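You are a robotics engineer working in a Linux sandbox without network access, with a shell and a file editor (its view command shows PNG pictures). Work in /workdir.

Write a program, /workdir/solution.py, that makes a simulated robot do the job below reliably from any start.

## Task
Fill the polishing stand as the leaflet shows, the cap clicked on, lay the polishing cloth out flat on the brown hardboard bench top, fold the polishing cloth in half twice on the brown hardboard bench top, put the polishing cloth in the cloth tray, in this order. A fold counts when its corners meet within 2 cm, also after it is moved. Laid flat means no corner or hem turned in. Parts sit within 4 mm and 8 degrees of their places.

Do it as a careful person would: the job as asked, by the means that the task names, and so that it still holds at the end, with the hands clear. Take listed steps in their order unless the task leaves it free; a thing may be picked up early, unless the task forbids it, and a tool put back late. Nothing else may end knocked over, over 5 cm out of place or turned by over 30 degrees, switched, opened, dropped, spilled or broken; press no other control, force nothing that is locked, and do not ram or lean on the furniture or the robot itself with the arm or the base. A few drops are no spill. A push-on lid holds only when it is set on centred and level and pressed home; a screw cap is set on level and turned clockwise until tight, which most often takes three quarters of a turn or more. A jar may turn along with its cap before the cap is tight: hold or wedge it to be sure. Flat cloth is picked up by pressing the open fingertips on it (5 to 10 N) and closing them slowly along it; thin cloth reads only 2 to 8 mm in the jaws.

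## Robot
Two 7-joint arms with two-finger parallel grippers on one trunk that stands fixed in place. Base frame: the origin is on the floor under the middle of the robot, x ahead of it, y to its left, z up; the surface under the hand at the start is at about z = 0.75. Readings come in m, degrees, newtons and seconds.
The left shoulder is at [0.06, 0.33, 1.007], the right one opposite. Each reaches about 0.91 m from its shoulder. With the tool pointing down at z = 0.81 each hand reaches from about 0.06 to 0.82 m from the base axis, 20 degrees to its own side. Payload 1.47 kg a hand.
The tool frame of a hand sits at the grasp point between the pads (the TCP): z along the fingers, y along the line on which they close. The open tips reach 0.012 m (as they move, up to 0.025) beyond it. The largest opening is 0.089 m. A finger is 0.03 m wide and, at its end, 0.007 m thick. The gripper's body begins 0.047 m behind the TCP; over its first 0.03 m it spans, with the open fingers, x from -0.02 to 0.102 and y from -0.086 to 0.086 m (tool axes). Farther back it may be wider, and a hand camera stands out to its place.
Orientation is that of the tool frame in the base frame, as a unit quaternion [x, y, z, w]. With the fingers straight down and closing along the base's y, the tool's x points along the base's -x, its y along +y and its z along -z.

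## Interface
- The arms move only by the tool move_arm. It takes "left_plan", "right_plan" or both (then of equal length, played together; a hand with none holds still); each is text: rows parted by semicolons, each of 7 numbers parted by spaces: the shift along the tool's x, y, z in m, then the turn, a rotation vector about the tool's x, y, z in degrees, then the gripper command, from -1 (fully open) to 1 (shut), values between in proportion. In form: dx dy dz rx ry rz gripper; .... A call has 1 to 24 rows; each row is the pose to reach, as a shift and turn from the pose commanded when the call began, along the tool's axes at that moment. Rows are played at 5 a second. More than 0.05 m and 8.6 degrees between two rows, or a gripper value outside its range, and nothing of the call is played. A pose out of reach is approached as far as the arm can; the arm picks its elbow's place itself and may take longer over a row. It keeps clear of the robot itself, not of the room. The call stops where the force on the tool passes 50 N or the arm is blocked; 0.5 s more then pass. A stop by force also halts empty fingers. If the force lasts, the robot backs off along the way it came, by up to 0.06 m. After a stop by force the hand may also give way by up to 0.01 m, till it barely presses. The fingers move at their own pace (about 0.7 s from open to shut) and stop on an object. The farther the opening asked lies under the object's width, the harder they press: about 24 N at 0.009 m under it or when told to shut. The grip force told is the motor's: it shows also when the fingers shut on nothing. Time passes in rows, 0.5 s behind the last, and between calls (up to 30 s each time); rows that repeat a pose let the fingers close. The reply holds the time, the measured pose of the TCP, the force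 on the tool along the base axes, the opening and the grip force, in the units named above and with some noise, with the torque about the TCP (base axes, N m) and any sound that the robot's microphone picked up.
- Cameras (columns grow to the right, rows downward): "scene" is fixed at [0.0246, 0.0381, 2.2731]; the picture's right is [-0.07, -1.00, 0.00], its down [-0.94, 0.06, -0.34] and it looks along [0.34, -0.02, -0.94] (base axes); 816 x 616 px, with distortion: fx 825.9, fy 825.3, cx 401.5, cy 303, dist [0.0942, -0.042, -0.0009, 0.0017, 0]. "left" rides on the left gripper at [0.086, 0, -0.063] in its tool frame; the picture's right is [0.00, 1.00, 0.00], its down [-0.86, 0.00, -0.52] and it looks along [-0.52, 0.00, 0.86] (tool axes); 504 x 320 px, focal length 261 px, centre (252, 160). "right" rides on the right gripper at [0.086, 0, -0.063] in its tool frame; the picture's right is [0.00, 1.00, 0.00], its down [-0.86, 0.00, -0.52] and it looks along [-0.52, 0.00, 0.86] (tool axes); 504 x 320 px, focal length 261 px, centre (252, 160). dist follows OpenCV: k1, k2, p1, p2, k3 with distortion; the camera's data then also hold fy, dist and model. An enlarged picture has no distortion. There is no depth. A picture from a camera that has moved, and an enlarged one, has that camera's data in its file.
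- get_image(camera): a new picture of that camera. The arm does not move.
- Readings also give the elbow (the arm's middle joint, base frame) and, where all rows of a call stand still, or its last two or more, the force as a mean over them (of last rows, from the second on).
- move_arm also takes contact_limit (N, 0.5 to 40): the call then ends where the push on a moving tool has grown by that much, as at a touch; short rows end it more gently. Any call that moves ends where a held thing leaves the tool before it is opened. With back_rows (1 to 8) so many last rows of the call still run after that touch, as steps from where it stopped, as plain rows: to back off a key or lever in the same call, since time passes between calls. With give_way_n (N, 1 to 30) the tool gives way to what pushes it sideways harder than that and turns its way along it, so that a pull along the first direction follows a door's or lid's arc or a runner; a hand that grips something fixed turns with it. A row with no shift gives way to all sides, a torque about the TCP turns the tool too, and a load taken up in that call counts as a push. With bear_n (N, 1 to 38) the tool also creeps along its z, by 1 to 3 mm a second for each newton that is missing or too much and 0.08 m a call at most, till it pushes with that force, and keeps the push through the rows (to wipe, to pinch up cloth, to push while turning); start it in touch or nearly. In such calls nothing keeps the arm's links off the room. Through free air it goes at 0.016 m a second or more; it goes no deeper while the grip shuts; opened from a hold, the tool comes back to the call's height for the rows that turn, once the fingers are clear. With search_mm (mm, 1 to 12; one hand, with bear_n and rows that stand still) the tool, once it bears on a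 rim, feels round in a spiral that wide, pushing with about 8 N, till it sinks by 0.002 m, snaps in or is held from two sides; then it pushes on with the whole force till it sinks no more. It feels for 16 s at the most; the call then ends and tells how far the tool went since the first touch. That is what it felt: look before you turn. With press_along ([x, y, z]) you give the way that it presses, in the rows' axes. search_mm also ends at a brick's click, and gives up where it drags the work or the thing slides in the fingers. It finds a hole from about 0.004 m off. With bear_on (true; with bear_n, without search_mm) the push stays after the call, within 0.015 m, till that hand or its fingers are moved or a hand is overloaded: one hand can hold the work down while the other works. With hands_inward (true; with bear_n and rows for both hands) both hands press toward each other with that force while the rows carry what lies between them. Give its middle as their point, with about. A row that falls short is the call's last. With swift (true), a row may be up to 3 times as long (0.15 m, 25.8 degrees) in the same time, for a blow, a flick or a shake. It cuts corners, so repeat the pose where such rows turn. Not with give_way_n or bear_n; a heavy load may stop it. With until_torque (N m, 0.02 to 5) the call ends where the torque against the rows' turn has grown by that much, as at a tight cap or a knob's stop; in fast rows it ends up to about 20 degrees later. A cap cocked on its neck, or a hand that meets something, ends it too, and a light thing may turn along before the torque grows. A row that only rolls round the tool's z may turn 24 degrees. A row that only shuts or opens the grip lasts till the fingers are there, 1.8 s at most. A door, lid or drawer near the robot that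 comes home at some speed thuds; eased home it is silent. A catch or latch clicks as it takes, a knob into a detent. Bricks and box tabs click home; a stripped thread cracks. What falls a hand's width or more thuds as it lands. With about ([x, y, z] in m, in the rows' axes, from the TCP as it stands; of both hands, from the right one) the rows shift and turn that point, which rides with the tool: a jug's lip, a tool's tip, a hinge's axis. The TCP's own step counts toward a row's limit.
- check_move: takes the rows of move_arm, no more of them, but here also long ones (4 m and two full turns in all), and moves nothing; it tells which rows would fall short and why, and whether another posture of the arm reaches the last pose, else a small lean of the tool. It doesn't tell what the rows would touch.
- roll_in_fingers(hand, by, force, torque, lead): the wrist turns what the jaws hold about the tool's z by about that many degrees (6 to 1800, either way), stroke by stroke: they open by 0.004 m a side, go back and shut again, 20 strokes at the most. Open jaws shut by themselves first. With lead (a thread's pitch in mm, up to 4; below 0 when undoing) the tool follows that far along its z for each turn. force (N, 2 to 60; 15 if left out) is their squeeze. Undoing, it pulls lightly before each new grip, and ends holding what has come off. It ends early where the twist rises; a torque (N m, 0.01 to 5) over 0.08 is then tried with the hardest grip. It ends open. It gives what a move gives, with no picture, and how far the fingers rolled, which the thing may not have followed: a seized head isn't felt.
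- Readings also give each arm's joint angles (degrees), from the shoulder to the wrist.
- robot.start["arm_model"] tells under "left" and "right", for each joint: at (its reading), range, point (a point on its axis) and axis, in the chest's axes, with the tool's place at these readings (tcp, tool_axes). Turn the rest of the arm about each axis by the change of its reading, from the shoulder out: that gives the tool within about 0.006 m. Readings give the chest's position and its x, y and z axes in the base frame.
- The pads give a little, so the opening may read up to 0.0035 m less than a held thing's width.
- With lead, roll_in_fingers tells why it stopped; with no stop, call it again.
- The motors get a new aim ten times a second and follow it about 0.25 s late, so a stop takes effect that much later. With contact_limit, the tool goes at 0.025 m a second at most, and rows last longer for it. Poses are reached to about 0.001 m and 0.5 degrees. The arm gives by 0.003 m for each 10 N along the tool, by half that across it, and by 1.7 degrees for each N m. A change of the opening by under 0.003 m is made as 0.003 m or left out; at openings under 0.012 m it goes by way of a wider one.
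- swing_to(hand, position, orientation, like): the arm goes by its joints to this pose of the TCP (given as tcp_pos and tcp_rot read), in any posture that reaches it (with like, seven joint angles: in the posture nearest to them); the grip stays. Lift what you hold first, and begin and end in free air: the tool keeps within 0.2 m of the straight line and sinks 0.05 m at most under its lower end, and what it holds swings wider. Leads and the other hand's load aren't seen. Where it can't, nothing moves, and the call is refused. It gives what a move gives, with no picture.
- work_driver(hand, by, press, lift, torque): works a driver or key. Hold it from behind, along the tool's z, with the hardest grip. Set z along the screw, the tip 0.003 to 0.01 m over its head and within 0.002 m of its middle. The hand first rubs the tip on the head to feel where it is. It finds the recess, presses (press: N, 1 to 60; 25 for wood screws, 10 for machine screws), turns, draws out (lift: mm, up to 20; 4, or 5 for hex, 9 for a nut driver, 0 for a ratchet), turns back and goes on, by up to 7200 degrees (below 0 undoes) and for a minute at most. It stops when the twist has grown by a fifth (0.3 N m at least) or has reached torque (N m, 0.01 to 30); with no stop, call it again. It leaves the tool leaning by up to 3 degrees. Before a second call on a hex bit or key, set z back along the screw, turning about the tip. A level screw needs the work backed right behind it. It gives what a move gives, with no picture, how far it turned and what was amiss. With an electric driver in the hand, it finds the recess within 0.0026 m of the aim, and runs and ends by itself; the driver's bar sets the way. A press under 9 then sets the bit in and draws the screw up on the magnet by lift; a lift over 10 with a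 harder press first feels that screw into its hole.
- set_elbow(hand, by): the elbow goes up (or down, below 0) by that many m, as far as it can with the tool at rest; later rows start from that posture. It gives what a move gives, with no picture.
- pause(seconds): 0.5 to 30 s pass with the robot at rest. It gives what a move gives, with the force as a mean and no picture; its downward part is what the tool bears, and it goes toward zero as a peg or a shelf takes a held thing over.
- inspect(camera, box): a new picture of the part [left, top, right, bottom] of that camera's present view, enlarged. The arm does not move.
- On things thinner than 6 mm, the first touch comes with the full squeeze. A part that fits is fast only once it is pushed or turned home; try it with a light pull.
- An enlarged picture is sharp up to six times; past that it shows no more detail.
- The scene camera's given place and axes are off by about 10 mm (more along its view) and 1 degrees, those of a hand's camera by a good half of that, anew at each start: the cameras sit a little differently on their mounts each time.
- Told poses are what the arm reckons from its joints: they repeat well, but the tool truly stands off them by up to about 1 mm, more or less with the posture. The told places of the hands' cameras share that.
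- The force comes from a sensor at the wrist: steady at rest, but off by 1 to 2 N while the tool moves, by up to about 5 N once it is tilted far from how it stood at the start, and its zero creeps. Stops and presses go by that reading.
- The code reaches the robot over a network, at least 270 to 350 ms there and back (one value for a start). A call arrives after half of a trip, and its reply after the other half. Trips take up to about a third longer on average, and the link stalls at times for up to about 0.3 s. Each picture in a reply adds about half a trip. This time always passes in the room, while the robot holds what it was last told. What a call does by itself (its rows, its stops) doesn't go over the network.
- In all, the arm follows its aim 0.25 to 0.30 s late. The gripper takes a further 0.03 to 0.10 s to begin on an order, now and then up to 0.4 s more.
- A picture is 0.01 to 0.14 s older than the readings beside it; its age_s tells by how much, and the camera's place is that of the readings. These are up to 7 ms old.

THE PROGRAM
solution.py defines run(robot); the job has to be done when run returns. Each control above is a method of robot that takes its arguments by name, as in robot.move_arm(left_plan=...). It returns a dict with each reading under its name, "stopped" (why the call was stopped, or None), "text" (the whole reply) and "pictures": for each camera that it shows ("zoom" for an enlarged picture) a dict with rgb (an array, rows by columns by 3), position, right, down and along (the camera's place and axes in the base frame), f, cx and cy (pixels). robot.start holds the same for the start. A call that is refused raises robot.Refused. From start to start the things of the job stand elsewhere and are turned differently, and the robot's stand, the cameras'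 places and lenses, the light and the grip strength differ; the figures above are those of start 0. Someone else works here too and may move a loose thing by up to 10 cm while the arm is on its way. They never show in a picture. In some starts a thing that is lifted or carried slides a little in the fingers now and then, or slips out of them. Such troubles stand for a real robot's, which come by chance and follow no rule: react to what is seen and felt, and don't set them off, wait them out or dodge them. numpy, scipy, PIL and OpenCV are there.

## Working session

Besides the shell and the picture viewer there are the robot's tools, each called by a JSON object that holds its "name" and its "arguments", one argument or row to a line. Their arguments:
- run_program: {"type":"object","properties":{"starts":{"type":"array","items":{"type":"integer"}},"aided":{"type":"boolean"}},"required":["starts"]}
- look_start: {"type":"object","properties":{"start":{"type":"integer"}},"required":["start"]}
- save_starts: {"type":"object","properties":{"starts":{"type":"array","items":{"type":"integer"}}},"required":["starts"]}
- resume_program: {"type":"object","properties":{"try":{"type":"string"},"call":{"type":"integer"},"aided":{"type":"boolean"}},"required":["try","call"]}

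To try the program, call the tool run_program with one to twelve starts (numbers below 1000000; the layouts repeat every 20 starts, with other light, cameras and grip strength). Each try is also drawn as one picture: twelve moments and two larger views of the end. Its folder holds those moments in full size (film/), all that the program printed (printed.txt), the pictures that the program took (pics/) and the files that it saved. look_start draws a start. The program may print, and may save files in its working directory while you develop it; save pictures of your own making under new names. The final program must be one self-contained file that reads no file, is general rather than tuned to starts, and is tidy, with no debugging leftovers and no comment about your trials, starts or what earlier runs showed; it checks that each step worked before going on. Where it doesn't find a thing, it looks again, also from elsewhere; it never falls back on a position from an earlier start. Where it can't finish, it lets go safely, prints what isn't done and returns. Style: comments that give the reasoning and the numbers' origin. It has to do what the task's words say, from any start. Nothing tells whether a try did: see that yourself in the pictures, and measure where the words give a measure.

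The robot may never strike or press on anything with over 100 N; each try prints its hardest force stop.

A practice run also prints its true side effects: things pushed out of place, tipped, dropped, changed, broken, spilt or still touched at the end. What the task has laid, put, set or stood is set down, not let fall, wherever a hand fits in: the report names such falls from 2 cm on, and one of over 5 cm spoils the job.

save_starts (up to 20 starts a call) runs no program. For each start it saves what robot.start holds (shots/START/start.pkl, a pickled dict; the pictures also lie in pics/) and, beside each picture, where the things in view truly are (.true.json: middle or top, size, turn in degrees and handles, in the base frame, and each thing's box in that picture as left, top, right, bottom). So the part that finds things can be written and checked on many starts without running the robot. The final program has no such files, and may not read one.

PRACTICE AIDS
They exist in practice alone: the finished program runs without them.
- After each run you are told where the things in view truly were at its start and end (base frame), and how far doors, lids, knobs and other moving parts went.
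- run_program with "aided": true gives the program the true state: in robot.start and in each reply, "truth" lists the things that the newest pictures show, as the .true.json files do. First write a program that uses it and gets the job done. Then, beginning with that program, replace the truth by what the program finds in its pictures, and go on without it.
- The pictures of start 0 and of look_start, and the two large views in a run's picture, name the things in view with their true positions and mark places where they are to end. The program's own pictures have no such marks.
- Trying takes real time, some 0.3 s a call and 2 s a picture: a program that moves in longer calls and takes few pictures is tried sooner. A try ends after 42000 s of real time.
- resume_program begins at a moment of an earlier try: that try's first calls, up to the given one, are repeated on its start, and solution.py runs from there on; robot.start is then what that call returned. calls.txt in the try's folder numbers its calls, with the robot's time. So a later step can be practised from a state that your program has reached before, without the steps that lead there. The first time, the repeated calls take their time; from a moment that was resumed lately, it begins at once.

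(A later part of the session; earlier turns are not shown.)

```bash
cd /workdir; cat src/60_hands.py; sed -n 1,220p src/70_cloth.py
```

```text
# ----------------------------------------------------------------------------
# Two hands on the cloth
# ----------------------------------------------------------------------------

PRESS = 7.0             # N on the open fingertips for a pinch: the middle of what the task advises
ONE_LAYER = 0.0012      # a pinch of one layer reads 2 to 3 mm, an empty one 0
CROSSING = 0.14         # fingertips over the bench on the way: above the capped bottle
POISED = 0.075          # and before they go down: above a heap of cloth


class Stance:
    """Both hands' places as figures that can be blended without the hands crossing.

    middle: between the fingertips; height: theirs over the bench; angle: the turn of the
    line from right to left, 0 when they are side by side; half: half their distance;
    yaws and pitches: of the left and the right tool, the yaws not wrapped.
    """

    def __init__(self, middle, height, angle, half, yaws, pitches=(0.0, 0.0)):
        self.middle, self.height, self.angle, self.half = np.array(middle, float), height, angle, half
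        self.yaws, self.pitches = np.array(yaws, float), np.array(pitches, float)

    @classmethod
    def on(cls, left, right, yaws, pitches=(0.0, 0.0)):
        return cls((left + right) / 2, 0.0, wrap(heading(left - right) - 90), np.linalg.norm(left - right) / 2,
                   yaws, pitches)

    def but(self, **changes):
        return Stance(**{**vars(self), **changes})

    def toward(self, other, share):
        return Stance(**{name: value + share * (vars(other)[name] - value) for name, value in vars(self).items()})

    @property
    def spots(self):
        return [self.middle + side * self.half * direction(self.angle + 90) for side in (1, -1)]


def blended(stances, count=4):
    return [a.toward(b, (k + 1) / count) for a, b in zip(stances, stances[1:]) for k in range(count)]


class Hands:
    """The moves that all work on the cloth is made of."""

    def __init__(self, rig, bench):
        self.rig, self.bench, self.z = rig, bench, bench.z
        self.arms = rig.arms
        self.obstacles = np.zeros((0, 3))

    def poses(self, stance, opening=0.0):
        return {arm: arm.leaning(at(xy, self.z + stance.height), tool(yaw, pitch), opening)
                for arm, xy, yaw, pitch in zip(self.arms, stance.spots, stance.yaws, stance.pitches)}

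    def room(self, p, R, opening):
        return clearance(hand_boxes(opening), p, R, self.obstacles)

    def pitch_for(self, arm, xy, yaw, opening, start=0.0):
        """The least pitch with which a hand can press both fingertips on a spot, or None.

        Only pitch keeps the two tips level, so no other lean will do for a pinch.
        """
        across = direction(yaw + 90) * (opening / 2 + 0.007)
        if abs(yaw - arm.azimuth(xy)) > 150 or self.bench.margin([xy + across, xy - across]) < 0.008:
            return None
        for pitch in start + np.array([0, 6, -6, 12, -12, 18, -18]):
            R = tool(yaw, pitch)
            p = at(xy, self.z) - tip_reach(opening) * R[:, 2]
            if min(self.room(p, R, opening), self.room(p + 0.03 * UP, R, opening)) > 0.006:
                q = arm.posture(p, R)
                if q is not None and q[3] > STRAIGHT:
                    return pitch
        return None

    def allows(self, stances, opening=0.0):
        """Whether the hands can take these stances, clear of each other and of all that stands about."""
        if any(abs(yaw - arm.azimuth(xy)) > 152 for stance in stances
               for arm, xy, yaw in zip(self.arms, stance.spots, stance.yaws)):
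            return False
        for stance in stances:
            poses = self.poses(stance, opening)
            left, right = [arm.spheres(p, R, opening) for arm, (p, R) in poses.items()]
            if left is None or right is None or any(self.room(p, R, opening) < 0.004 for p, R in poses.values()):
                return False
            if (spatial.distance.cdist(left[:, :3], right[:, :3]) - left[:, 3:] - right[:, 3]).min() < 0.012:
                return False
        return True

    def approach(self, grip):
        """The way from side by side to just over a grip; the hands turn before they close in."""
        wide = grip.but(height=CROSSING, half=max(grip.half, 0.13))
        return blended([Stance(grip.middle, 0.25, 0.0, 0.15, (0, 0)), wide], 3) + [
            grip.but(height=CROSSING - 0.02), grip.but(height=POISED)]

    def glide(self, stances, step=0.03, opening=None):
        ways = [self.poses(stance, opening or 0.0) for stance in stances]
        return self.rig.follow({arm: [(*poses[arm], opening) for poses in ways] for arm in self.arms}, step, onward=True)

    def shift(self, moves, step=0.015, **options):
        """Move {arm: [(shift, opening), ...]} from where the hands are, without turning."""
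        return self.rig.follow({arm: [(arm.p + shift, None, opening) for shift, opening in way]
                                for arm, way in moves.items()}, step, onward=True, **options)

    def land(self, spots, force):
        """Bring the fingertips down on {arm: xy} and let them bear; False if they meet something hard first."""
        moves = {}
        for arm, xy in spots.items():
            # A pitched fingertip touches with its edge.
            moves[arm] = [(at(xy, self.z + 0.012 + 0.015 * abs(arm.R[2, 0])) - arm.tip, None)]
        stop = self.shift(moves, 0.01)
        if stop or any(np.linalg.norm(arm.force) > 12 for arm in spots):
            return False
        self.rig.play({arm: [(arm.p, arm.R, arm.grip)] * 6 for arm in spots}, onward=True, bear_n=force)
        return True

    def pinch(self, spots, force=PRESS):
        """Press the open fingertips on {arm: xy} and close them slowly; returns the hands that hold cloth."""
        if not self.land(spots, force):
            return []
        log("   landed", *["%s h %.1f F %.0f" % (a.name[0], 1000 * (a.tip[2] - self.z), a.force[2]) for a in spots])  #D
        self.rig.play({arm: [(arm.p, arm.R, opening) for opening in np.linspace(arm.grip, 0, 7)[1:]] for arm in spots},
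                      onward=True, bear_n=force)
        log("   pinch", *["%s w %.1f" % (a.name[0], a.width * 1000) for a in spots])  #D
        return [arm for arm in spots if arm.width > ONE_LAYER]

    def withdraw(self, arms, opening=None):
        """Open, if asked to, and draw the fingers out upward."""
        if opening is not None:
            self.shift({arm: [(0.003 * UP, (arm.grip + opening) / 2)] + [(0.004 * UP, opening)] * 2 for arm in arms})
        self.shift({arm: [(-0.03 * arm.R[:, 2], None), (0.05 * UP - 0.03 * arm.R[:, 2], None)] for arm in arms}, 0.02)

    def stretch(self, most):
        """Draw the hands apart until the cloth between them is taut; returns half their distance."""
        left, right = self.arms
        apart = unit(at(left.p - right.p, 0))
        for _ in range(4):
            gap, pull = np.linalg.norm(left.tip - right.tip), (right.force - left.force) @ apart / 2
            # The wrists' force readings are good to about a newton.
            if gap > most - 0.002 or pull > 1.25:
                break
            self.shift({left: [(apart * (most - gap) / 2, None)], right: [(apart * (gap - most) / 2, None)]},
                       0.005, contact_limit=1.5)
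        gap, pull = np.linalg.norm(left.tip - right.tip), (right.force - left.force) @ apart / 2
        log("   taut at %.0f pull %.1f w %.1f %.1f" % (1000 * gap, pull, 1000 * left.width, 1000 * right.width))  #D
        # Each newton of pull has stretched cloth and arms by about a millimetre.
        return (gap - 0.001 * max(pull, 0)) / 2
# ----------------------------------------------------------------------------
# Spreading, folding and stowing the cloth
# ----------------------------------------------------------------------------

# Camera x, y from the stand's, yaw and pitch for looking over the right arm's side.
TRAY_SURVEY = [(0.42, -0.35, 60, 25), (0.50, -0.45, 95, 10), (0.56, -0.45, 15, 38), (0.47, -0.60, 0, 27),
               (0.54, -0.75, -25, 38), (0.50, -0.75, -70, 10)]
X, Y = np.eye(2)
CORNER_OPENING, CORNER_INSET = 0.055, 0.040
# Fingertips behind their last place and over the bench while they lay hanging cloth down. Its
# low edge touches first and is dragged for some centimetres, which draws the sheet straight.
LAY_OPEN = [(0.345, 0.275), (0.28, 0.24), (0.16, 0.145), (0.04, 0.045), (0.0, 0.022)]
LAY_FOLDED = [(0.23, 0.165), (0.23, 0.145), (0.15, 0.11), (0.03, 0.035), (0.0, 0.016)]
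HANG = 0.33
FOLD_INSET = 0.019      # a finger's half width and a little: its whole tip is on the cloth


class Cloth:
    """The work on the cloth."""

    def __init__(self, rig, bench, stand, standing):
        self.rig, self.bench, self.z = rig, bench, bench.z
        self.left, self.right = rig.arms
        self.hands = Hands(rig, bench)
        self.stand, self.standing = stand, standing
        self.tray = self.fixtures = self.site = None
        self.spoiled = []                  # places where a pinch has failed or has just let go

    # Looking

    def begin(self):
        """Calibrate the right camera, find the tray and choose where to work."""
        self.park(self.left)
        for turned in (0, 15, -15):
            views = self.rig.views_from(self.right, [
                camera_pose([x, self.stand.T[1, 3] + y, self.z + SURVEY_HEIGHT - 0.04 * (k % 2)], yaw + turned, pitch)
                for k, (x, y, yaw, pitch) in enumerate(TRAY_SURVEY)], self.z + 0.25)
            mount, _, agreed = fit_mount(views, self.z, 0.0003)
            log("right mount", mount, agreed)  #D
            if agreed >= 30:
                self.right.mount = mount
            for view in views:
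                view.correct(self.right.mount)
            self.bench.add(views)
            if self.find_tray(views):
                return self.choose_site()
        raise Trouble("the tray was not found")

    def park(self, arm):
        side = 1 if arm is self.left else -1
        self.rig.travel({arm: (at(arm.shoulder + [0.32, 0.12 * side], self.z + 0.33), tool(0), OPEN)},
                        self.z + 0.33, ROW_STEP)

    def find_tray(self, views):
        beside = self.bench.chart.points(0)[..., 1] < self.stand.T[1, 3] - 0.3
        T, rating = find_fixture(TRAY, views, self.bench.chart, self.z, self.bench.top * beside)
        log("tray", T[:2, 3], heading(T[:, 0]), rating)  #D
        if rating > 0.25:
            self.tray = Thing(TRAY, T)
            walls = [polyline(rectangle([0, 0], half, half, z), 0.004)[0]
                     for half in (TRAY_HALF, TRAY_HALF - 0.004) for z in np.linspace(0.002, TRAY_TOP, 6)]
            walls = moved(T, np.concatenate(walls))
            self.hands.obstacles = np.concatenate([self.standing, walls])
            self.fixtures = spatial.cKDTree(np.concatenate([self.stand.cloud, walls])[:, :2])
        return rating > 0.25

    def choose_site(self):
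        """The middle of the square in which the flat cloth has the most room and is best within reach."""
        things = [self.stand.cloud[::5], self.tray.cloud[::20], self.bench.leaflet[self.bench.leaflet[:, 2] < self.z + 0.02]]

        def merit(xy):
            corners = rectangle(xy, SIDE / 2, SIDE / 2, 0)[:, :2]
            reach = [np.linalg.norm(corner - arm.shoulder) for corner, arm in
                     zip(corners, (self.right, self.right, self.left, self.left))]
            stand, tray, leaflet = [np.abs(points[:, :2] - xy).max(axis=1).min() - SIDE / 2 for points in things]
            margins = np.array([self.bench.margin(corners) - 0.015, stand - 0.005, tray, leaflet + 0.01,
                                min(reach) - 0.19, 0.77 - max(reach)])
            return -np.exp(-margins / 0.015).sum()

        middle = self.stand.T[:2, 3] + [-0.09, -0.335]
        self.site = max((middle + offset for offset in itertools.product(np.arange(-0.05, 0.06, 0.01),
                                                                         np.arange(-0.06, 0.06, 0.005))), key=merit)
        log("site", self.site, self.site - middle, merit(self.site))  #D

    def look(self):
        """The cloth's outline from both hands' cameras; they move if it is not all in view."""
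        centre = self.site
        for aside in (None, (0, 0), (0, -0.15), (0, 0.15), (0.1, 0), (0, 0)):
            self.rig.travel({arm: (*camera_pose(at(centre + side * 0.14 * Y, self.z + 0.45), 0, 24), OPEN)
                             for arm, side in ((self.left, 1), (self.right, -1))}, self.z + CROSSING + 0.03, ROW_STEP)
            outline = Outline([self.rig.look(arm) for arm in self.rig.arms],
                              Chart(centre - 0.42, centre + 0.42, 0.001), self.z)
            found = outline.area > 0.08 * SIDE ** 2
            if found and (outline.whole or aside is not None):
                return outline
            centre = np.clip(outline.middle, self.site - 0.15, self.site + 0.15) if found else self.site + (aside or 0)
        raise Trouble("the cloth was not found")

    def in_place(self, outline, spots):
        """Whether the cloth still lies under the hands as it was seen; someone may have moved it."""
        arm = max(spots, key=lambda arm: arm is self.right)
        lost, gained = outline.differs(self.rig.look(arm), spots[arm], self.z)
        log("   differs %.2f %.2f" % (lost, gained))  #D
        return lost < 0.15

    def grip(self, outline, stance, opening, force=PRESS):
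        """Go over a stance and pinch there; returns the hands that hold cloth."""
        spots = dict(zip(self.rig.arms, stance.spots))
        stop = self.hands.glide(self.hands.approach(stance), 0.04, opening)
        if stop or not self.in_place(outline, spots):
            log("   no grip", stop)  #D
            return []
        return self.hands.pinch(spots, force)

    def run_up(self, last, toward, longest):
        """How far behind the hands' last stance hanging cloth can come down on the bare bench."""
        hem = np.linspace(*last.but(half=last.half + 0.02).spots, 20)
        for far in np.arange(longest, 0, -0.005):
            line = hem - far * toward
            if self.bench.margin(line) > 0.01 and self.fixtures.query(line)[0].min() > 0.005:
                return far
        return 0.0

    # Laying it out flat

    def is_flat(self, outline):
        """A corner or hem turned in shortens a side or a diagonal; a fold takes area."""
        return (outline.whole and outline.area > 0.965 * SIDE ** 2 and outline.waviness < 0.007
                and np.abs(outline.sides - SIDE).max() < 0.01
                and np.abs(outline.diagonals - math.sqrt(2) * SIDE).max() < 0.012)

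    def doubt(self, corner):
        return corner.flaw + 3.0 * sum(np.linalg.norm(corner.xy - xy) < 0.05 for xy in self.spoiled)

    def pairs(self, outline):
        """Pairs of corners, anticlockwise, the likeliest ends of one hem first."""
        pairs = []
        for a, b in itertools.permutations(outline.corners, 2):
            chord, way = b.xy - a.xy, (b.way - a.way) % outline.length
            if 0.08 < np.linalg.norm(chord) < SIDE + 0.013 and way < 0.42:
                between = [c.flaw for c in outline.corners if 0.03 < (c.way - a.way) % outline.length < way - 0.03]
                cost = (self.doubt(a) + self.doubt(b) + 1.5 * (2 - (a.after - b.before) @ unit(chord))
                        + 2 * max(0.0, 2.5 - min(between, default=9)) + 20 * max(0.0, way - SIDE - 0.02))
                pairs.append((cost, a, b))
        return sorted(pairs, key=lambda pair: pair[0])

    def spread_plans(self, outline):
        """Ways to take two corners and lay the cloth down by them, with their costs.

        The fingers close along a corner's diagonal, and the hands turn with the cloth so
        that the same face stays up: a corner that is rolled over ends up turned in.
        """
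        for cost, a, b in self.pairs(outline)[:8]:
            for sense in (1, -1):
                corners = (a, b)[::sense]
                for deeper, turns in itertools.product((0.0, 0.02), itertools.product((0, 25, -25), repeat=2)):
                    spots = [corner.xy + (CORNER_INSET + deeper) * corner.inward for corner in corners]
                    grip = Stance.on(*spots, (0, 0))
                    if abs(grip.angle) > 110:
                        continue
                    for sides in itertools.product((90, -90), repeat=2):
                        ends = np.array([wrap(90 - 90 * sense - 45 * sense * hand + side + turned)
                                         for hand, side, turned in zip((1, -1), sides, turns)])
                        inward = [heading(corner.inward) + side + turned for corner, side, turned in zip(corners, sides, turns)]
                        yaws = ends + grip.angle + wrap(inward - ends - grip.angle)
                        twist = sum(abs(yaw - arm.azimuth(xy)) for arm, xy, yaw in zip(self.rig.arms, spots, yaws))
                        yield (cost + abs(grip.angle) / 120 + np.abs(turns).sum() / 30 + 75 * deeper + twist / 600,
                               grip.but(yaws=yaws), ends, sense)

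    def spread(self, outline):
        """Lift the cloth by two corners and lay it down by dragging; False if no two can be taken."""
        hands = self.hands
        for cost, grip, ends, sense in sorted(self.spread_plans(outline), key=lambda plan: plan[0])[:600]:
            pitches = [hands.pitch_for(arm, xy, yaw, CORNER_OPENING)
                       for arm, xy, yaw in zip(self.rig.arms, grip.spots, grip.yaws)]
            if None in pitches:
                continue
            grip = grip.but(pitches=pitches)
            last = Stance(self.site - sense * (SIDE / 2 - 0.028) * X, LAY_OPEN[-1][1], 0.0, 0.128, ends)
            start = self.run_up(last, -sense * X, LAY_OPEN[0][0])
            hang = last.but(middle=last.middle + sense * start * X, height=HANG, half=grip.half)
            lift = [grip.but(height=0.03), grip.but(height=0.08)] + [
                grip.toward(hang, share).but(height=min(HANG, 0.08 + 0.4 * share)) for share in np.arange(1, 7) / 6]
            if hands.allows(hands.approach(grip) + [grip], CORNER_OPENING) and hands.allows(lift + [last]):
                break
        else:
            return False
        log("  spread cost %.1f sense %d angle %.0f" % (cost, sense, grip.angle), grip.yaws, ends, grip.pitches, *grip.spots)  #D
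        if not self.take_corners(outline, grip):
            return True
        stop = hands.glide(lift)
        half = hands.stretch(0.29)
        stop = stop or hands.glide([last.but(middle=last.middle + sense * min(far, start) * X, height=height, half=half)
                                    for far, height in LAY_OPEN])
        log("   laid", stop, self.left.width, self.right.width)  #D
        self.spoiled = [arm.tip[:2] for arm in self.rig.arms]
        self.release_corners({arm: unit(arm.R[:2, 1] * np.sign(arm.R[:2, 1] @ (side * Y - sense * X)))
                              for arm, side in ((self.left, 1), (self.right, -1))})
        return True

    def take_corners(self, outline, grip):
        """Pinch with both hands; an empty one tries once more, wider and further in."""
        hands, spots = self.hands, dict(zip(self.rig.arms, grip.spots))
        holding = self.grip(outline, grip, CORNER_OPENING)
        if len(holding) == 1:
            arm = self.rig.other(holding[0])
            inward = arm.R[:2, 1] * np.sign(arm.R[:2, 1] @ (outline.middle - spots[arm]))
            hands.shift({arm: [(0.03 * UP, 0.02), (at(0.012 * inward, 0.03), 0.075)]})
            holding += hands.pinch({arm: spots[arm] + 0.012 * inward})
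        if len(holding) < 2:
            self.spoiled += [spots[arm] for arm in spots if arm not in holding]
            hands.withdraw(self.rig.arms, max(0.04, self.left.grip, self.right.grip))
        return len(holding) == 2

    def release_corners(self, outward):
        """Let go, and comb the pinched pleat out with the inner finger."""
        hands = self.hands
        moves = {}
        for arm, out in outward.items():
            low = self.z + 0.005 - arm.tip[2]
```

```bash
cd /workdir; sed -n 220,440p src/70_cloth.py; cat exp/lib3.py exp/lib4.py exp/e1.py dev/debug.py dev/build.py dev/last.sh
```

```text
            low = self.z + 0.005 - arm.tip[2]
            far = self.sweep_room(arm, out, 0.035)
            moves[arm] = [(at(out * 0.015, 0), 0.03), (at(out * 0.015, low), None), (at(out * (0.015 + far), low), None)]
        hands.shift(moves, 0.01)
        hands.withdraw(list(outward))

    def sweep_room(self, arm, out, opening):
        """How far a low hand can go on outward, up to 0.045 m."""
        p = arm.p + UP * (self.z + 0.005 - arm.tip[2])
        return next((far for far in np.arange(0.045, 0, -0.005)
                     if self.hands.room(p + at(out * (0.015 + far), 0), arm.R, opening) > 0.004
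                     and arm.posture(p + at(out * (0.015 + far), 0), arm.R) is not None), 0.0)

    def gather(self, outline):
        """Lift the cloth by one corner and trail it over the bench, which shakes out folds and bares others."""
        hands = self.hands
        options = []
        for corner, arm, side, deeper in itertools.product(outline.corners, self.rig.arms, (90, -90, 45, -45), (0, 0.03)):
            xy, yaw = corner.xy + (CORNER_INSET + deeper) * corner.inward, heading(corner.inward) + side
            yaw = arm.azimuth(xy) + wrap(yaw - arm.azimuth(xy))
            options.append((self.doubt(corner) + (abs(side) < 90) + 75 * deeper + abs(yaw - arm.azimuth(xy)) / 300
                            + 2 * np.linalg.norm(xy - arm.shoulder), arm, xy, yaw))
        options += [(99, arm, outline.middle, yaw) for arm in self.rig.arms for yaw in (0, 45, -45, 90, -90)]
        for _, arm, xy, yaw in sorted(options, key=lambda option: option[0]):
            pitch = hands.pitch_for(arm, xy, yaw, 0.065)
            if pitch is not None:
                break
        else:
            raise Trouble("the cloth is out of reach")
        log("  gather", arm.name, xy, yaw, pitch)  #D
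        self.park(self.rig.other(arm))
        self.rig.travel({arm: (*arm.leaning(at(xy, self.z + POISED), tool(yaw, pitch), 0.065), 0.065)},
                        self.z + CROSSING + 0.02)
        self.spoiled.append(xy)
        if hands.pinch({arm: xy}):
            end = self.site - 0.13 * X
            way = [(xy, 0.1), ((xy + self.site) / 2, 0.3), (self.site + 0.1 * X, 0.44), (self.site + 0.12 * X, 0.33),
                   (self.site, 0.15), (end + 0.02 * X, 0.04), (end, 0.02)]
            self.rig.follow({arm: [(*arm.leaning(at(place, self.z + height), tool(yaw * max(0, 1 - k / 2))), None)
                                   for k, (place, height) in enumerate(way)]}, 0.03, onward=True)
            self.spoiled = [end]
        hands.withdraw([arm], 0.05)

    def smooth(self, outline):
        """Press the two corners of the shorter diagonal down and slide them to where a flat square has them."""
        quad, middle = outline.quad, outline.quad.mean(axis=0)
        spin = heading(sum(turn(UP, -90 * k)[:2, :2] @ (corner - middle) for k, corner in enumerate(quad)))
        goals = np.array([middle + (SIDE / math.sqrt(2) + 0.004) * direction(spin + 90 * k) for k in range(4)])
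        first = int(outline.diagonals.argmin())
        ends = sorted((first, first + 2), key=lambda k: -quad[k][1])
        spots = [quad[k] + 0.03 * unit(middle - quad[k]) for k in ends]
        shifts = [goals[k] - quad[k] for k in ends]
        for yaws in itertools.product((0, 45, -45, 90, -90), repeat=2):
            pitches = [self.hands.pitch_for(arm, xy + shift, yaw, 0.02)
                       for arm, xy, shift, yaw in zip(self.rig.arms, spots, shifts, yaws)]
            if None not in pitches:
                stance = Stance.on(*spots, yaws, pitches)
                if self.hands.allows(self.hands.approach(stance) + [stance]):
                    break
        else:
            return False
        log("  smooth", *[(1000 * shift).round() for shift in shifts])  #D
        if not self.hands.glide(self.hands.approach(stance), 0.04, 0.0) and self.hands.land(dict(zip(self.rig.arms, spots)), 4):
            self.hands.shift({arm: [(at(shift, 0), None)] for arm, shift in zip(self.rig.arms, shifts)}, 0.006, bear_n=4)
        self.hands.withdraw(self.rig.arms)
        return True

    def only_wrinkled(self, outline):
        """Whether all four corners lie bare, so that pulling is all that is left to do."""
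        true = [corner for corner in outline.corners if corner.flaw < 1.8
                and np.linalg.norm(outline.quad - corner.xy, axis=1).min() < 0.003]
        return len(true) == 4 and outline.area > 0.85 * SIDE ** 2

    def flatten(self):
        """Spread the cloth until it lies flat; returns its outline."""
        areas, pulls = [], 0
        for _ in range(20):
            outline = self.look()
            if self.is_flat(outline):
                return outline
            if pulls < 2 and self.only_wrinkled(outline) and self.smooth(outline):
                pulls += 1
                continue
            areas.append(outline.area / SIDE ** 2)
            stuck = len(areas) > 3 and max(areas[-3:]) < min(0.85, areas[-4] + 0.05)
            if stuck or not self.spread(outline):
                self.gather(outline)
                areas = []
            pulls = 0
        raise Trouble("the cloth does not lie flat")

    # Folding

    def fold_plans(self, outline, creases, angles):
        """Grips on both ends of a middle line and the angles to lay it down at, with their costs."""
        for crease in creases:
            middle, along, _, _ = outline.axes(crease)
            ends = [middle + sense * along * (outline.extent(middle, sense * along) - FOLD_INSET) for sense in (1, -1)]
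            for spots, sides in itertools.product((ends, ends[::-1]), itertools.product((90, -90), repeat=2)):
                grip = Stance.on(*spots, (0, 0))
                grip = grip.but(yaws=grip.angle + np.array(sides))
                twist = sum(abs(yaw - arm.azimuth(xy)) for arm, xy, yaw in zip(self.rig.arms, spots, grip.yaws))
                stretch = max(0.0, *(np.linalg.norm(xy - arm.shoulder) - 0.68 for arm, xy in zip(self.rig.arms, spots)))
                # Leaning helps where the wrists would come too close to each other or to a forearm.
                for angle, lean in itertools.product(angles, (0, -8, 12)):
                    if abs(grip.angle) < 120 and abs(angle - grip.angle) < 100:
                        yield twist / 5 + 600 * stretch + abs(angle - grip.angle) + 3 * abs(lean), grip, lean, angle

    def fold(self, outline, creases, lays, opening, force, layers):
        """Pinch both ends of a middle line, lift so that the halves hang, and lay them down to one side.

        `lays` gives, for each angle of the hands, the direction to drag in. Returns
        whether the cloth was lifted, or None if no grip can be had.
        """
        hands = self.hands
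        for _, grip, lean, angle in sorted(self.fold_plans(outline, creases, lays), key=lambda plan: plan[0]):
            pitches = [hands.pitch_for(arm, xy, yaw, opening, lean)
                       for arm, xy, yaw in zip(self.rig.arms, grip.spots, grip.yaws)]
            if None in pitches:
                continue
            grip, toward = grip.but(pitches=pitches), direction(lays[angle])
            last = grip.but(middle=self.site + SIDE / 4 * toward, angle=angle, yaws=grip.yaws + angle - grip.angle)
            start = self.run_up(last, toward, LAY_FOLDED[0][0])
            lay = [last.but(middle=last.middle - min(far, start) * toward, height=height) for far, height in LAY_FOLDED]
            lay = blended([grip.but(height=0.17), lay[0]], 3) + lay[1:]
            if start > 0.17 and hands.allows(hands.approach(grip) + [grip], opening) and hands.allows(lay):
                break
        else:
            log("  no way to fold")  #D
            return None
        log("  fold angle %.0f to %.0f start %.3f" % (grip.angle, angle, start), grip.yaws, grip.pitches, *grip.spots)  #D
        holding = self.grip(outline, grip, opening, force)
        if len(holding) < 2 or min(arm.width for arm in holding) < layers:
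            self.unpinch(opening)
            return False
        hands.glide([grip.but(height=0.03), grip.but(height=0.17)], 0.015)
        half = hands.stretch(2 * grip.half + 0.012)
        stop = hands.glide([stance.but(half=half) for stance in lay], 0.018)
        log("   laid", stop, self.left.width, self.right.width)  #D
        self.release_crease(toward)
        return True

    def unpinch(self, opening):
        """Undo a pinch: open again while pressing, which draws the pleat out."""
        if min(arm.tip[2] for arm in self.rig.arms) < self.z + 0.015:
            self.rig.play({arm: [(arm.p, arm.R, w) for w in np.linspace(arm.grip, opening, 7)[1:]]
                           for arm in self.rig.arms}, onward=True, bear_n=PRESS)
        self.hands.withdraw(self.rig.arms)

    def release_crease(self, toward):
        """Open with the inner fingers at rest, and let them push the crease over as they leave."""
        self.hands.shift({arm: [(at(0.015 * toward, 0.002), 0.03), (at(0.03 * toward, 0.004), None),
                                (at(0.06 * toward, 0.004), None)] for arm in self.rig.arms}, 0.01)
        self.hands.withdraw(self.rig.arms)

    def fold_once(self, outline):
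        """The first crease ends up pointing away from the robot, so that the hands are side by side for the second."""
        return self.fold(outline, (X, Y), {-90: -90, 90: -90, -75: -75, -60: -60}, 0.05, PRESS, ONE_LAYER)

    def fold_again(self, outline, opening=0.06, force=PRESS):
        across = min(outline.box[1] - outline.box[0], outline.box[2] - outline.box[1], key=np.linalg.norm)
        return self.fold(outline, [unit(across)], {0: 180, 15: 195}, opening, force, 0.0042)

    # Stowing

    def stow(self, outline, side):
        """Scoop up the folded cloth at a closed side and trail it over the wall into the tray."""
        rig, arm = self.rig, self.right
        self.park(self.left)
        middle, out, _, _ = outline.axes(side)
        edge = middle + out * outline.extent(middle, out)
        way = self.trail(edge - 0.012 * out, heading(out))
        spin = min((90, -90), key=lambda spin: max(abs(wrap(yaw + spin - arm.azimuth(xy))) for xy, yaw, _ in way))

        def pose(xy, yaw, height, opening, lean=25):
            """The tool's pose with the inner edge of its lower fingertip at a place."""
            R = turn(at(direction(yaw + 90), 0), lean) @ tool(yaw + spin)
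            lower = R[:, 1] * np.sign(R[:2, 1] @ direction(yaw))
            tip = at(xy, self.z + height + 0.007 * math.sin(math.radians(lean)))
            return tip - lower * opening / 2 - tip_reach(opening) * R[:, 2], R, opening

        yaw, before, under = heading(out), edge + 0.008 * out, edge - 0.012 * out
        rig.travel({arm: pose(before, yaw, 0.06, 0.05)}, self.z + CROSSING, ROW_STEP)
        if not self.in_place(outline, {arm: edge}):
            return False
        rig.go(arm, *pose(before, yaw, 0.008, 0.05), step=0.01)
        rig.go(arm, *pose(before, yaw, -0.004, 0.05), step=0.002, contact_limit=2)
        height = arm.p[2] - pose(before, yaw, 0, 0.05)[0][2] + 0.0006
        rig.follow({arm: [pose(before, yaw, height, 0.05), pose(under, yaw, height, 0.05)]}, 0.008, onward=True)
        rig.play({arm: [pose(under, yaw, height, opening) for opening in np.linspace(0.05, 0.01, 7)[1:]]
                  + [(*pose(under, yaw, height, 0.008)[:2], 0.0)] * 2}, onward=True)
        log("  scoop h %.1f w %.1f" % (1000 * height, 1000 * arm.width))  #D
        if arm.width > 0.0045:
            stop = rig.follow({arm: [(*pose(xy, yaw, height, 0.006)[:2], 0.0) for xy, yaw, height in way]}, 0.012, onward=True)
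            log("  trailed", stop, arm.width)  #D
        out = direction(heading(-arm.R[:, 2]))
        self.hands.shift({arm: [(at(0.008 * out, 0), 0.022)] * 2}, 0.005)
        self.hands.withdraw([arm])
        return True

    def trail(self, start, yaw):
        """Places, headings and heights for fingertips that tow the cloth into the tray, as a car tows a trailer."""
        centre = self.tray.T[:2, 3]
        axis = max((direction(heading(self.tray.T[:, 0]) + 90 * k) for k in range(4)),
                   key=lambda axis: axis @ (centre - start))
        goal = centre + 0.058 * axis
        gate = centre - min(0.16, 0.7 * (centre - start) @ axis) * axis
        share = np.linspace(0, 1, 200)[:, None]
        handles = [start, start + 0.05 * direction(yaw), gate, gate, goal]
        path = sum(math.comb(4, k) * share ** k * (1 - share) ** (4 - k) * handle for k, handle in enumerate(handles))
        axle, way, gone = start - 0.11 * direction(yaw), [], 0.0
        for before, xy in zip(path, path[1:]):
            axle, gone = xy + 0.11 * unit(axle - xy), gone + np.linalg.norm(xy - before)
            left = np.linalg.norm(goal - xy)
            way.append((xy, heading(xy - axle), min(0.075, 0.004 + 1.2 * gone, TRAY_FLOOR + 0.006 + 0.6 * left)))
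        return way[3::8] + way[-1:]
def clear_parts(rig,kit):
    """experiment only: move the parts near the cloth to the far left"""
    L=rig.left; z=kit.z; s=kit.stand.T[:2,3]; b=s+[0.065,-0.335]
    P=sorted([t for t in kit.loose if t.T[1,3]-b[1]<0.27],key=lambda t:-t.shape.height)
    for t in P:
        try: grasp,opening=kit.best_grasp(t)
        except Trouble: continue
        T=t.T@grasp; p,R=T[:3,3],T[:3,:3]
        free=[b+[x,y] for y in np.arange(0.58,0.3,-0.02) for x in np.arange(-0.1,-0.31,-0.02)]
        free=[q for q in free if min(np.linalg.norm(q-o.T[:2,3]) for o in kit.loose)>0.075 and np.linalg.norm(kit.stand.cloud[:,:2]-q,axis=1).min()>0.06 and np.linalg.norm(q-L.shoulder)>0.27]
        q=free[0] if free else b+[0.15,0.6]
        rig.travel({L:(p+0.06*UP,R,opening)},z+0.15,0.048); rig.go(L,p,step=0.012); rig.set_grip(L,0)
        d=at(q-t.T[:2,3],0); R2=R if L.reaches(p+d,R) else tool(0)
        rig.travel({L:(p+d+0.04*UP,R2,None)},z+0.17,0.048); rig.go(L,p+d+0.002*UP,step=0.01); rig.set_grip(L,t.shape.width+0.012)
        rig.go(L,at(L.p,z+0.16),step=0.03); t.T=frame(d)@t.T
    log('cleared',len(P),rig.reply['clock'])
class Watch:
    n=0; tag='heap'; C=None; open=0
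def true_cloth():
    c=[t for q in REC[-2:] for t in q['truth'] if t['name']=='polishing cloth']
    return c[0] if c else None
_look=Cloth.look
def watched_look(s):
    o=_look(s); REC[-1]['tag']=Watch.tag; REC[-1]['site']=s.site; REC[-1]['z']=s.z; Watch.n+=1; c=true_cloth()
    ch=Chart(o.middle-0.23,o.middle+0.23,0.001); v=o.views[-1]; pts=ch.points(s.z+0.002)
    im=v.sample(v.rgb,pts)[...,::-1].copy()
    cv2.polylines(im,[ch.pixel(o.points).round().astype(np.int32)],True,(255,0,0),1)
    for k in o.corners: cv2.circle(im,tuple(ch.pixel(k.xy).astype(int).tolist()),7,(0,0,255),2 if k.flaw<1.6 else 1)
    F=lambda a:' '.join('%.0f'%(1000*x) for x in a)
    log('LOOK',Watch.tag,'t=%.0f n=%d'%(s.rig.reply['clock'],s.rig.robot.n),'area %.3f'%(o.area/SIDE**2),'sides',F(o.sides),'diag',F(o.diagonals),'wav',F([o.waviness]),'whole',o.whole,'flat',s.is_flat(o),'flaws',*['%.1f'%k.flaw for k in o.corners if k.flaw<3])
    if c:
        C=np.array(c['own_corners']); Watch.C=C; D=lambda i,j:np.linalg.norm(C[i]-C[j]); Watch.open=c['lies_open']
        for q in C: cv2.circle(im,tuple(ch.pixel(q).astype(int).tolist()),4,(0,160,0),-1)
        log('  TRUE open',c['lies_open'],'top %.0f'%(1000*c['top_z']-750),'sides',F([D(i,(i+1)%4) for i in range(4)]),'diag',F([D(0,2),D(1,3)]),'at',((C-at(o.middle,0.75))*1000).round().astype(int).tolist())
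    cv2.imwrite('top_%02d_%s.png'%(Watch.n,Watch.tag),im[::-1,::-1]); dump('rec',REC)
    return o
Cloth.look=watched_look
def tagged(name):
    f=getattr(Cloth,name)
    def g(s,*a,**k):
        Watch.tag=name; return f(s,*a,**k)
    setattr(Cloth,name,g)
for _n in('spread','gather','smooth','fold_once','fold_again','stow'): tagged(_n)
SHOTS=[]
def snap(rig,arm,tag):
    im=rig.robot.inspect(camera=arm.name,box=[152,160,352,315])['pictures']['zoom']['rgb']
    cv2.imwrite('z_%02d_%02d_%s.png'%(Watch.n,len(SHOTS),tag),cv2.resize(np.ascontiguousarray(im[...,::-1]),(360,279),interpolation=cv2.INTER_AREA)); SHOTS.append(tag)
def cloth_only(rig):
    rig.swing(rig.right,np.array([0.35,-0.35,1.10]),tool(0,0))
    bench=Bench(); kit=Kit(rig,bench); kit.begin(); clear_parts(rig,kit)
    c=Cloth(rig,bench,kit.stand,np.concatenate([kit.stand.cloud,moved(kit.stand.T@frame(at(RING,0.02)),BOTTLE.cloud),bench.leaflet]))
    c.begin(); return c
def resumed(robot,key):
    """experiment only: the cloth's worker as it was in an earlier try"""
    resume_start(robot)
    if 'chest position' not in robot.start: robot.start['chest position']=[0,0,1.007]
    s=pickle.load(open('/workdir/dev/state/%s.pkl'%key,'rb')); robot=record(robot); rig=Rig(robot)
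    for a in rig.arms: a.mount=s['mount'][a.name]; a.bench=s['col'][a.name]; a.grip=a.width
    bench=Bench(); vars(bench).update(s['bench']); stand=Thing(STAND,s['stand'])
    c=Cloth(rig,bench,stand,np.concatenate([stand.cloud,moved(stand.T@frame(at(RING,0.02)),BOTTLE.cloud),bench.leaflet]))
    global find_fixture
    keep=find_fixture; find_fixture=lambda *a:(s['tray'],1.0); c.find_tray([]); find_fixture=keep; c.site=s['site']
    return c
def zoom(rig,arm,point,tag,size=0.05):
    """enlarged picture round a place, and the true corners"""
    place=arm.p+arm.R@CAMERA_PLACE; q=(np.asarray(point)-place)@(arm.R@CAMERA_AXES); u,v=261*q[:2]/q[2]+[252,160]; h=max(30,261*size/q[2])
    u,v=np.clip(u,h,503-h),np.clip(v,min(h,159),319-min(h,159))
    r=rig.robot.inspect(camera=arm.name,box=[int(u-h),max(0,int(v-0.75*h)),int(u+h),min(319,int(v+0.75*h))])
    cv2.imwrite('z_%02d_%s.png'%(len(SHOTS),tag),cv2.resize(np.ascontiguousarray(r['pictures']['zoom']['rgb'][...,::-1]),(440,330),interpolation=cv2.INTER_AREA)); SHOTS.append(tag)
    t=truth(r,'polishing cloth')
    if t: log('   T',tag,((np.array(t[0]['own_corners'])-[0,0,0.75])*1000).round().astype(int).tolist(),'top',t[0]['top_z'])
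def corners_now(rig,tag,arm=None):
    r=rig.robot.inspect(camera='scene',box=[250,100,560,400]) if arm is None else rig.robot.get_image(camera=arm.name)
    t=truth(r,'polishing cloth')
    if t: log('   T',tag,((np.array(t[0]['own_corners'])-[0,0,0.75])*1000).round().astype(int).tolist(),'top',t[0]['top_z'])
    return np.array(t[0]['own_corners']) if t else None
def rel_iron(s,outward):
    h=s.hands; rig=s.rig
    h.shift({a:[(at(-0.012*o,s.z+0.007-a.tip[2]),None)] for a,o in outward.items()},0.008)
    rig.play({a:[(a.p,a.R,0)]*4 for a in outward},onward=True,bear_n=3); snap(rig,s.right,'down')
    far={a:min(0.018,max(0,s.sweep_room(a,o,0.055)-0.012)) for a,o in outward.items()}
    rig.play({a:[(a.p+at(o*x/2,0),a.R,x) for x in np.linspace(0,0.055,8)[1:]]+[(a.p+at(o*(0.0275+far[a]*t),0),a.R,0.055) for t in(0.33,0.66,1)] for a,o in outward.items()},onward=True,bear_n=3); snap(rig,s.right,'open')
    h.withdraw(list(outward))
def rel_air(s,outward):
    h=s.hands; rig=s.rig
    h.shift({a:[(at(0.004*o,s.z+0.034-a.tip[2]),None)] for a,o in outward.items()},0.008); snap(rig,s.right,'down')
    rig.play({a:[(a.p+at(o*0.01,0),a.R,0.07)]*3 for a,o in outward.items()},onward=True); snap(rig,s.right,'open')
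    h.withdraw(list(outward))
def crease_air(s,toward):
    s.hands.shift({a:[(at(0.012*toward,0),0.03)]*2 for a in s.rig.arms},0.01); s.hands.withdraw(s.rig.arms)
def run(robot):
    import traceback
    n=start_no(robot); robot=record(robot); rig=Rig(robot); k=[0,1,2,3,4,6,7,8,9,13,15,18].index(n)
    try:
        c=cloth_only(rig); rels=[Cloth.release_corners,rel_iron,rel_air]
        if k%2: Cloth.release_crease=crease_air
        log('VARIANT',k,'release',k%3,'crease air',k%2)
        Cloth.release_corners=rels[k%3]; pulls=0; areas=[]
        for it in range(7):
            o=c.look()
            if c.is_flat(o) or it==6: break
            if pulls<2 and c.only_wrinkled(o) and c.smooth(o): pulls+=1; continue
            areas.append(o.area/SIDE**2); stuck=len(areas)>3 and max(areas[-3:])<min(0.85,areas[-4]+0.05)
            if stuck or not c.spread(o): c.gather(o); areas=[]
            pulls=0
        if o.area>0.9*SIDE**2:
            for it in range(2):
                ok=c.fold_once(o); o=c.look()
                if ok: break
            for it in range(3):
                w,F=((0.06,7),(0.075,10),(0.06,14))[(k//4+it)%3]; log('FOLD2',w,F); Watch.tag='fold2'
                ok=c.fold_again(o,w,F); o=c.look()
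                if ok: break
            if ok:
                side=(-X,-Y)[k//2%2]; log('STOW',side); c.stow(o,side); c.site=c.tray.T[:2,3]+[0,0.02]; o=c.look(); log('tray off',(o.middle-c.tray.T[:2,3])*1000)
    except Exception:
        log(traceback.format_exc())
    log('end',rig.reply['clock'],time.process_time())
    dump('rec',REC)
import pickle, os, time
np.set_printoptions(precision=4, suppress=True, linewidth=200)
def dump(name, obj):
    pickle.dump(obj, open(name + '.pkl', 'wb'))
def truth(reply, name):
    return [t for t in reply.get('truth', []) if t['name'] == name]
def show(arm, tag=''):
    print(tag, arm.name, 'p', arm.p, 'yaw %.1f' % heading(arm.R[:, 0]), 'z', arm.R[:, 2], 'w %.4f' % arm.width, 'F', arm.force, 'q', arm.joints)
class Timed:
    def __init__(s, robot): s.r=robot; s.start=robot.start; s.Refused=robot.Refused; s.log=[]; s.clock=0
    def __getattr__(s, n):
        f=getattr(s.r,n)
        def g(**k):
            t=time.time(); r=f(**k); c=r.get('clock',s.clock)
            s.log.append((n,round(time.time()-t,1),round(c-s.clock,1))); s.clock=c
            return r
        return g
_log = open('log.txt', 'w')
def log(*a):
    print(*a, file=_log); _log.flush()
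def show(arm, tag=''):
    log(tag, arm.name, 'p', arm.p, 'yaw %.1f' % heading(arm.R[:, 0]), 'w %.4f' % arm.width, 'F', arm.force, 'q', arm.joints.round().astype(int))
def resume_start(robot):
    """a resumed program's start lacks the arm model"""
    if 'arm_model' not in robot.start:
        robot.start['arm_model'] = pickle.load(open('/workdir/shots/0/start.pkl', 'rb'))['arm_model']
        if 'left_tcp_pos' not in robot.start:
            robot.start.update(robot.pause(seconds=0.5))
def cloth_truth(robot, tag, camera='scene'):
    r = robot.get_image(camera=camera); c = truth(r, 'polishing cloth')
    if c: log(tag, 'own', c[0]['own_corners'], 'open', c[0]['lies_open'], 'top', c[0]['top_z'], {k:v for k,v in c[0].items() if k not in ('own_corners','lies_open','top_z','name','corners')})
    return (c[0] if c else None), r

REC=[]
def record(robot):
    """keep every picture with the truth beside it; log stops"""
    look, play = Rig.look, Rig.play
    class Tap:
        def __init__(s): s.start=robot.start; s.Refused=robot.Refused; s.n=0; s.last=None
        def __getattr__(s, name):
            f=getattr(robot,name)
            def g(**k):
                try: r=f(**k)
                except robot.Refused as e:
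                    log('   REFUSED',name,e); raise
                s.n+=1; s.last=r
                if r.get('stopped') and 'contact_limit' not in k and 'search_mm' not in k: log('   STOP call',s.n,r['stopped'][:110])
                if 'heard' in r.get('text',''): log('   HEARD call',s.n,r.get('heard'),[l for l in r['text'].split('\n') if 'heard' in l])
                return r
            return g
    tap=Tap()
    def look2(rig, arm):
        v=look(rig,arm); r=tap.last
        REC.append(dict(n=tap.n,arm=arm.name,pic=r['pictures'][arm.name],w=arm.width,truth=r.get('truth',[]),mount=arm.mount.copy(),bench=arm.bench))
        return v
    Rig.look=look2
    return tap

START_NO={(0.444, 0.3534): 0, (0.4466, 0.2643): 1, (0.3981, 0.3147): 2, (0.4156, 0.4625): 3, (0.2696, 0.6718): 4, (0.382, 0.2616): 5, (0.3504, 0.4794): 6, (0.4366, 0.459): 7, (0.3668, 0.4252): 8, (0.4635, 0.4424): 9, (0.4086, 0.2178): 10, (0.3868, 0.2539): 11, (0.4096, 0.4556): 12, (0.3576, 0.2939): 13, (0.3585, 0.293): 14, (0.4745, 0.3374): 15, (0.4254, 0.4139): 16, (0.4508, 0.2736): 17, (0.4539, 0.4523): 18, (0.3817, 0.262): 19}
KNOWN={9: ([0.0035, -0.0018, 0.0229, -0.0064, 0.0025, -0.0015], [0.0024, 0.0001, 0.0194, -0.0029, 0.0046, 0.0081], [0.5843, 0.4941, 0.7499]), 8: ([0.0027, -0.0024, 0.0037, 0.0023, -0.0011, -0.0001], [0.0043, 0.0018, 0.005, -0.0115, 0.0068, 0.0024], [0.635, 0.5453, 0.7493]), 7: ([-0.0069, 0.0035, -0.004, -0.0045, -0.0096, 0.0035], [-0.0011, -0.0082, -0.0055, 0.008, -0.0088, 0.0033], [0.5349, 0.5437, 0.7496]), 1: ([0.0038, -0.0044, 0.0007, -0.0043, 0.0072, 0.0057], [0.0012, -0.0053, 0.0081, 0.0004, 0.0001, -0.0174], [0.5834, 0.3451, 0.7503]), 0: ([0.0001, 0.004, -0.0035, -0.0121, 0.0007, -0.0014], [-0.0038, 0.0015, 0.0036, 0.0011, -0.0076, 0.0024], [0.5847, 0.3448, 0.7503]), 5: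 ([-0.0018, -0.0022, 0.0058, 0.0114, 0.0087, 0.0011], [-0.0042, 0.0005, 0.0047, 0.002, 0.0036, 0.0105], [0.5856, 0.3452, 0.7506]), 2: ([0.0001, -0.0001, 0.0092, 0.0046, -0.0127, -0.0071], [0.0027, 0.0049, 0.0024, -0.0055, -0.0057, 0.003], [0.5341, 0.3951, 0.7504]), 11: ([0.0013, -0.001, 0.0083, 0.0016, -0.0007, -0.0066], [0.0041, -0.0022, -0.0041, -0.0076, -0.0023, 0.0016], [0.634, 0.3455, 0.7501]), 4: ([-0.0006, 0.0042, 0.0036, 0.0008, 0.0077, 0.0074], [-0.0035, -0.0016, -0.002, -0.001, -0.0031, 0.0107], [0.6362, 0.394, 0.7498]), 10: ([-0.0005, 0.0011, 0.0034, 0.0008, -0.006, -0.0057], [-0.0009, 0.0022, 0.0077, 0.0023, 0.0063, 0.0046], [0.6351, 0.3458, 0.7503]), 6: ([0.0034, -0.003, -0.0003, 0.0078, 0.011, -0.0148], [-0.0006, -0.0074, 0.0115, -0.0095, -0.0021, -0.0025], [0.6358, 0.5457, 0.7504]), 12: ([0.0015, 0.0035, 0.0174, -0.0057, 0.0011, 0.0021], [-0.0002, -0.001, -0.0016, -0.0039, 0.0112, -0.0158], [0.5848, 0.4443, 0.7506])}
def start_no(robot):
    p=np.array(robot.start['left_tcp_pos'][:2]); return min(START_NO.items(),key=lambda e:np.linalg.norm(p-e[0]))[1]
"""build.py [exp/file.py ...]: join the sources (and an experiment) into solution.py; lines ending in #D are for experiments only"""
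import sys,glob,re
parts=[open(f).read().strip('\n') for f in sorted(glob.glob('/workdir/src/*.py'))]
if len(sys.argv)>1:
    parts.append(open('/workdir/dev/debug.py').read())
    parts+= [open(f).read() for f in sys.argv[1:]]
else:
    parts=['\n'.join(l for l in p.split('\n') if not l.rstrip().endswith('#D')) for p in parts]
open('/workdir/solution.py','w').write('\n\n\n'.join(parts).rstrip('\n')+'\n')
compile(open('/workdir/solution.py').read(),'solution.py','exec')
#!/bin/bash
# last.sh [cols] [dir]: log and pictures of the newest try
d=${2:-$(ls -d /workdir/runs/* | tail -1)}; echo $d; cut -c1-220 $d/log.txt | grep -v "^\['stopped\|^tray \["
python3 - $d ${1:-4} <<'Q'
import sys,glob,cv2,numpy as np
sys.path.insert(0,'/workdir/dev'); from mont import mont
F=sorted(glob.glob(sys.argv[1]+'/z_*.png'))+sorted(glob.glob(sys.argv[1]+'/top_*.png'))
I=[cv2.imread(f) for f in F]; I=[cv2.resize(i,(int(i.shape[1]*270/i.shape[0]),270),interpolation=cv2.INTER_AREA) for i in I]
if F: mont(I,'/tmp/m.png',int(sys.argv[2]),1.0,[f.split('/')[-1][:-4] for f in F])
Q
```

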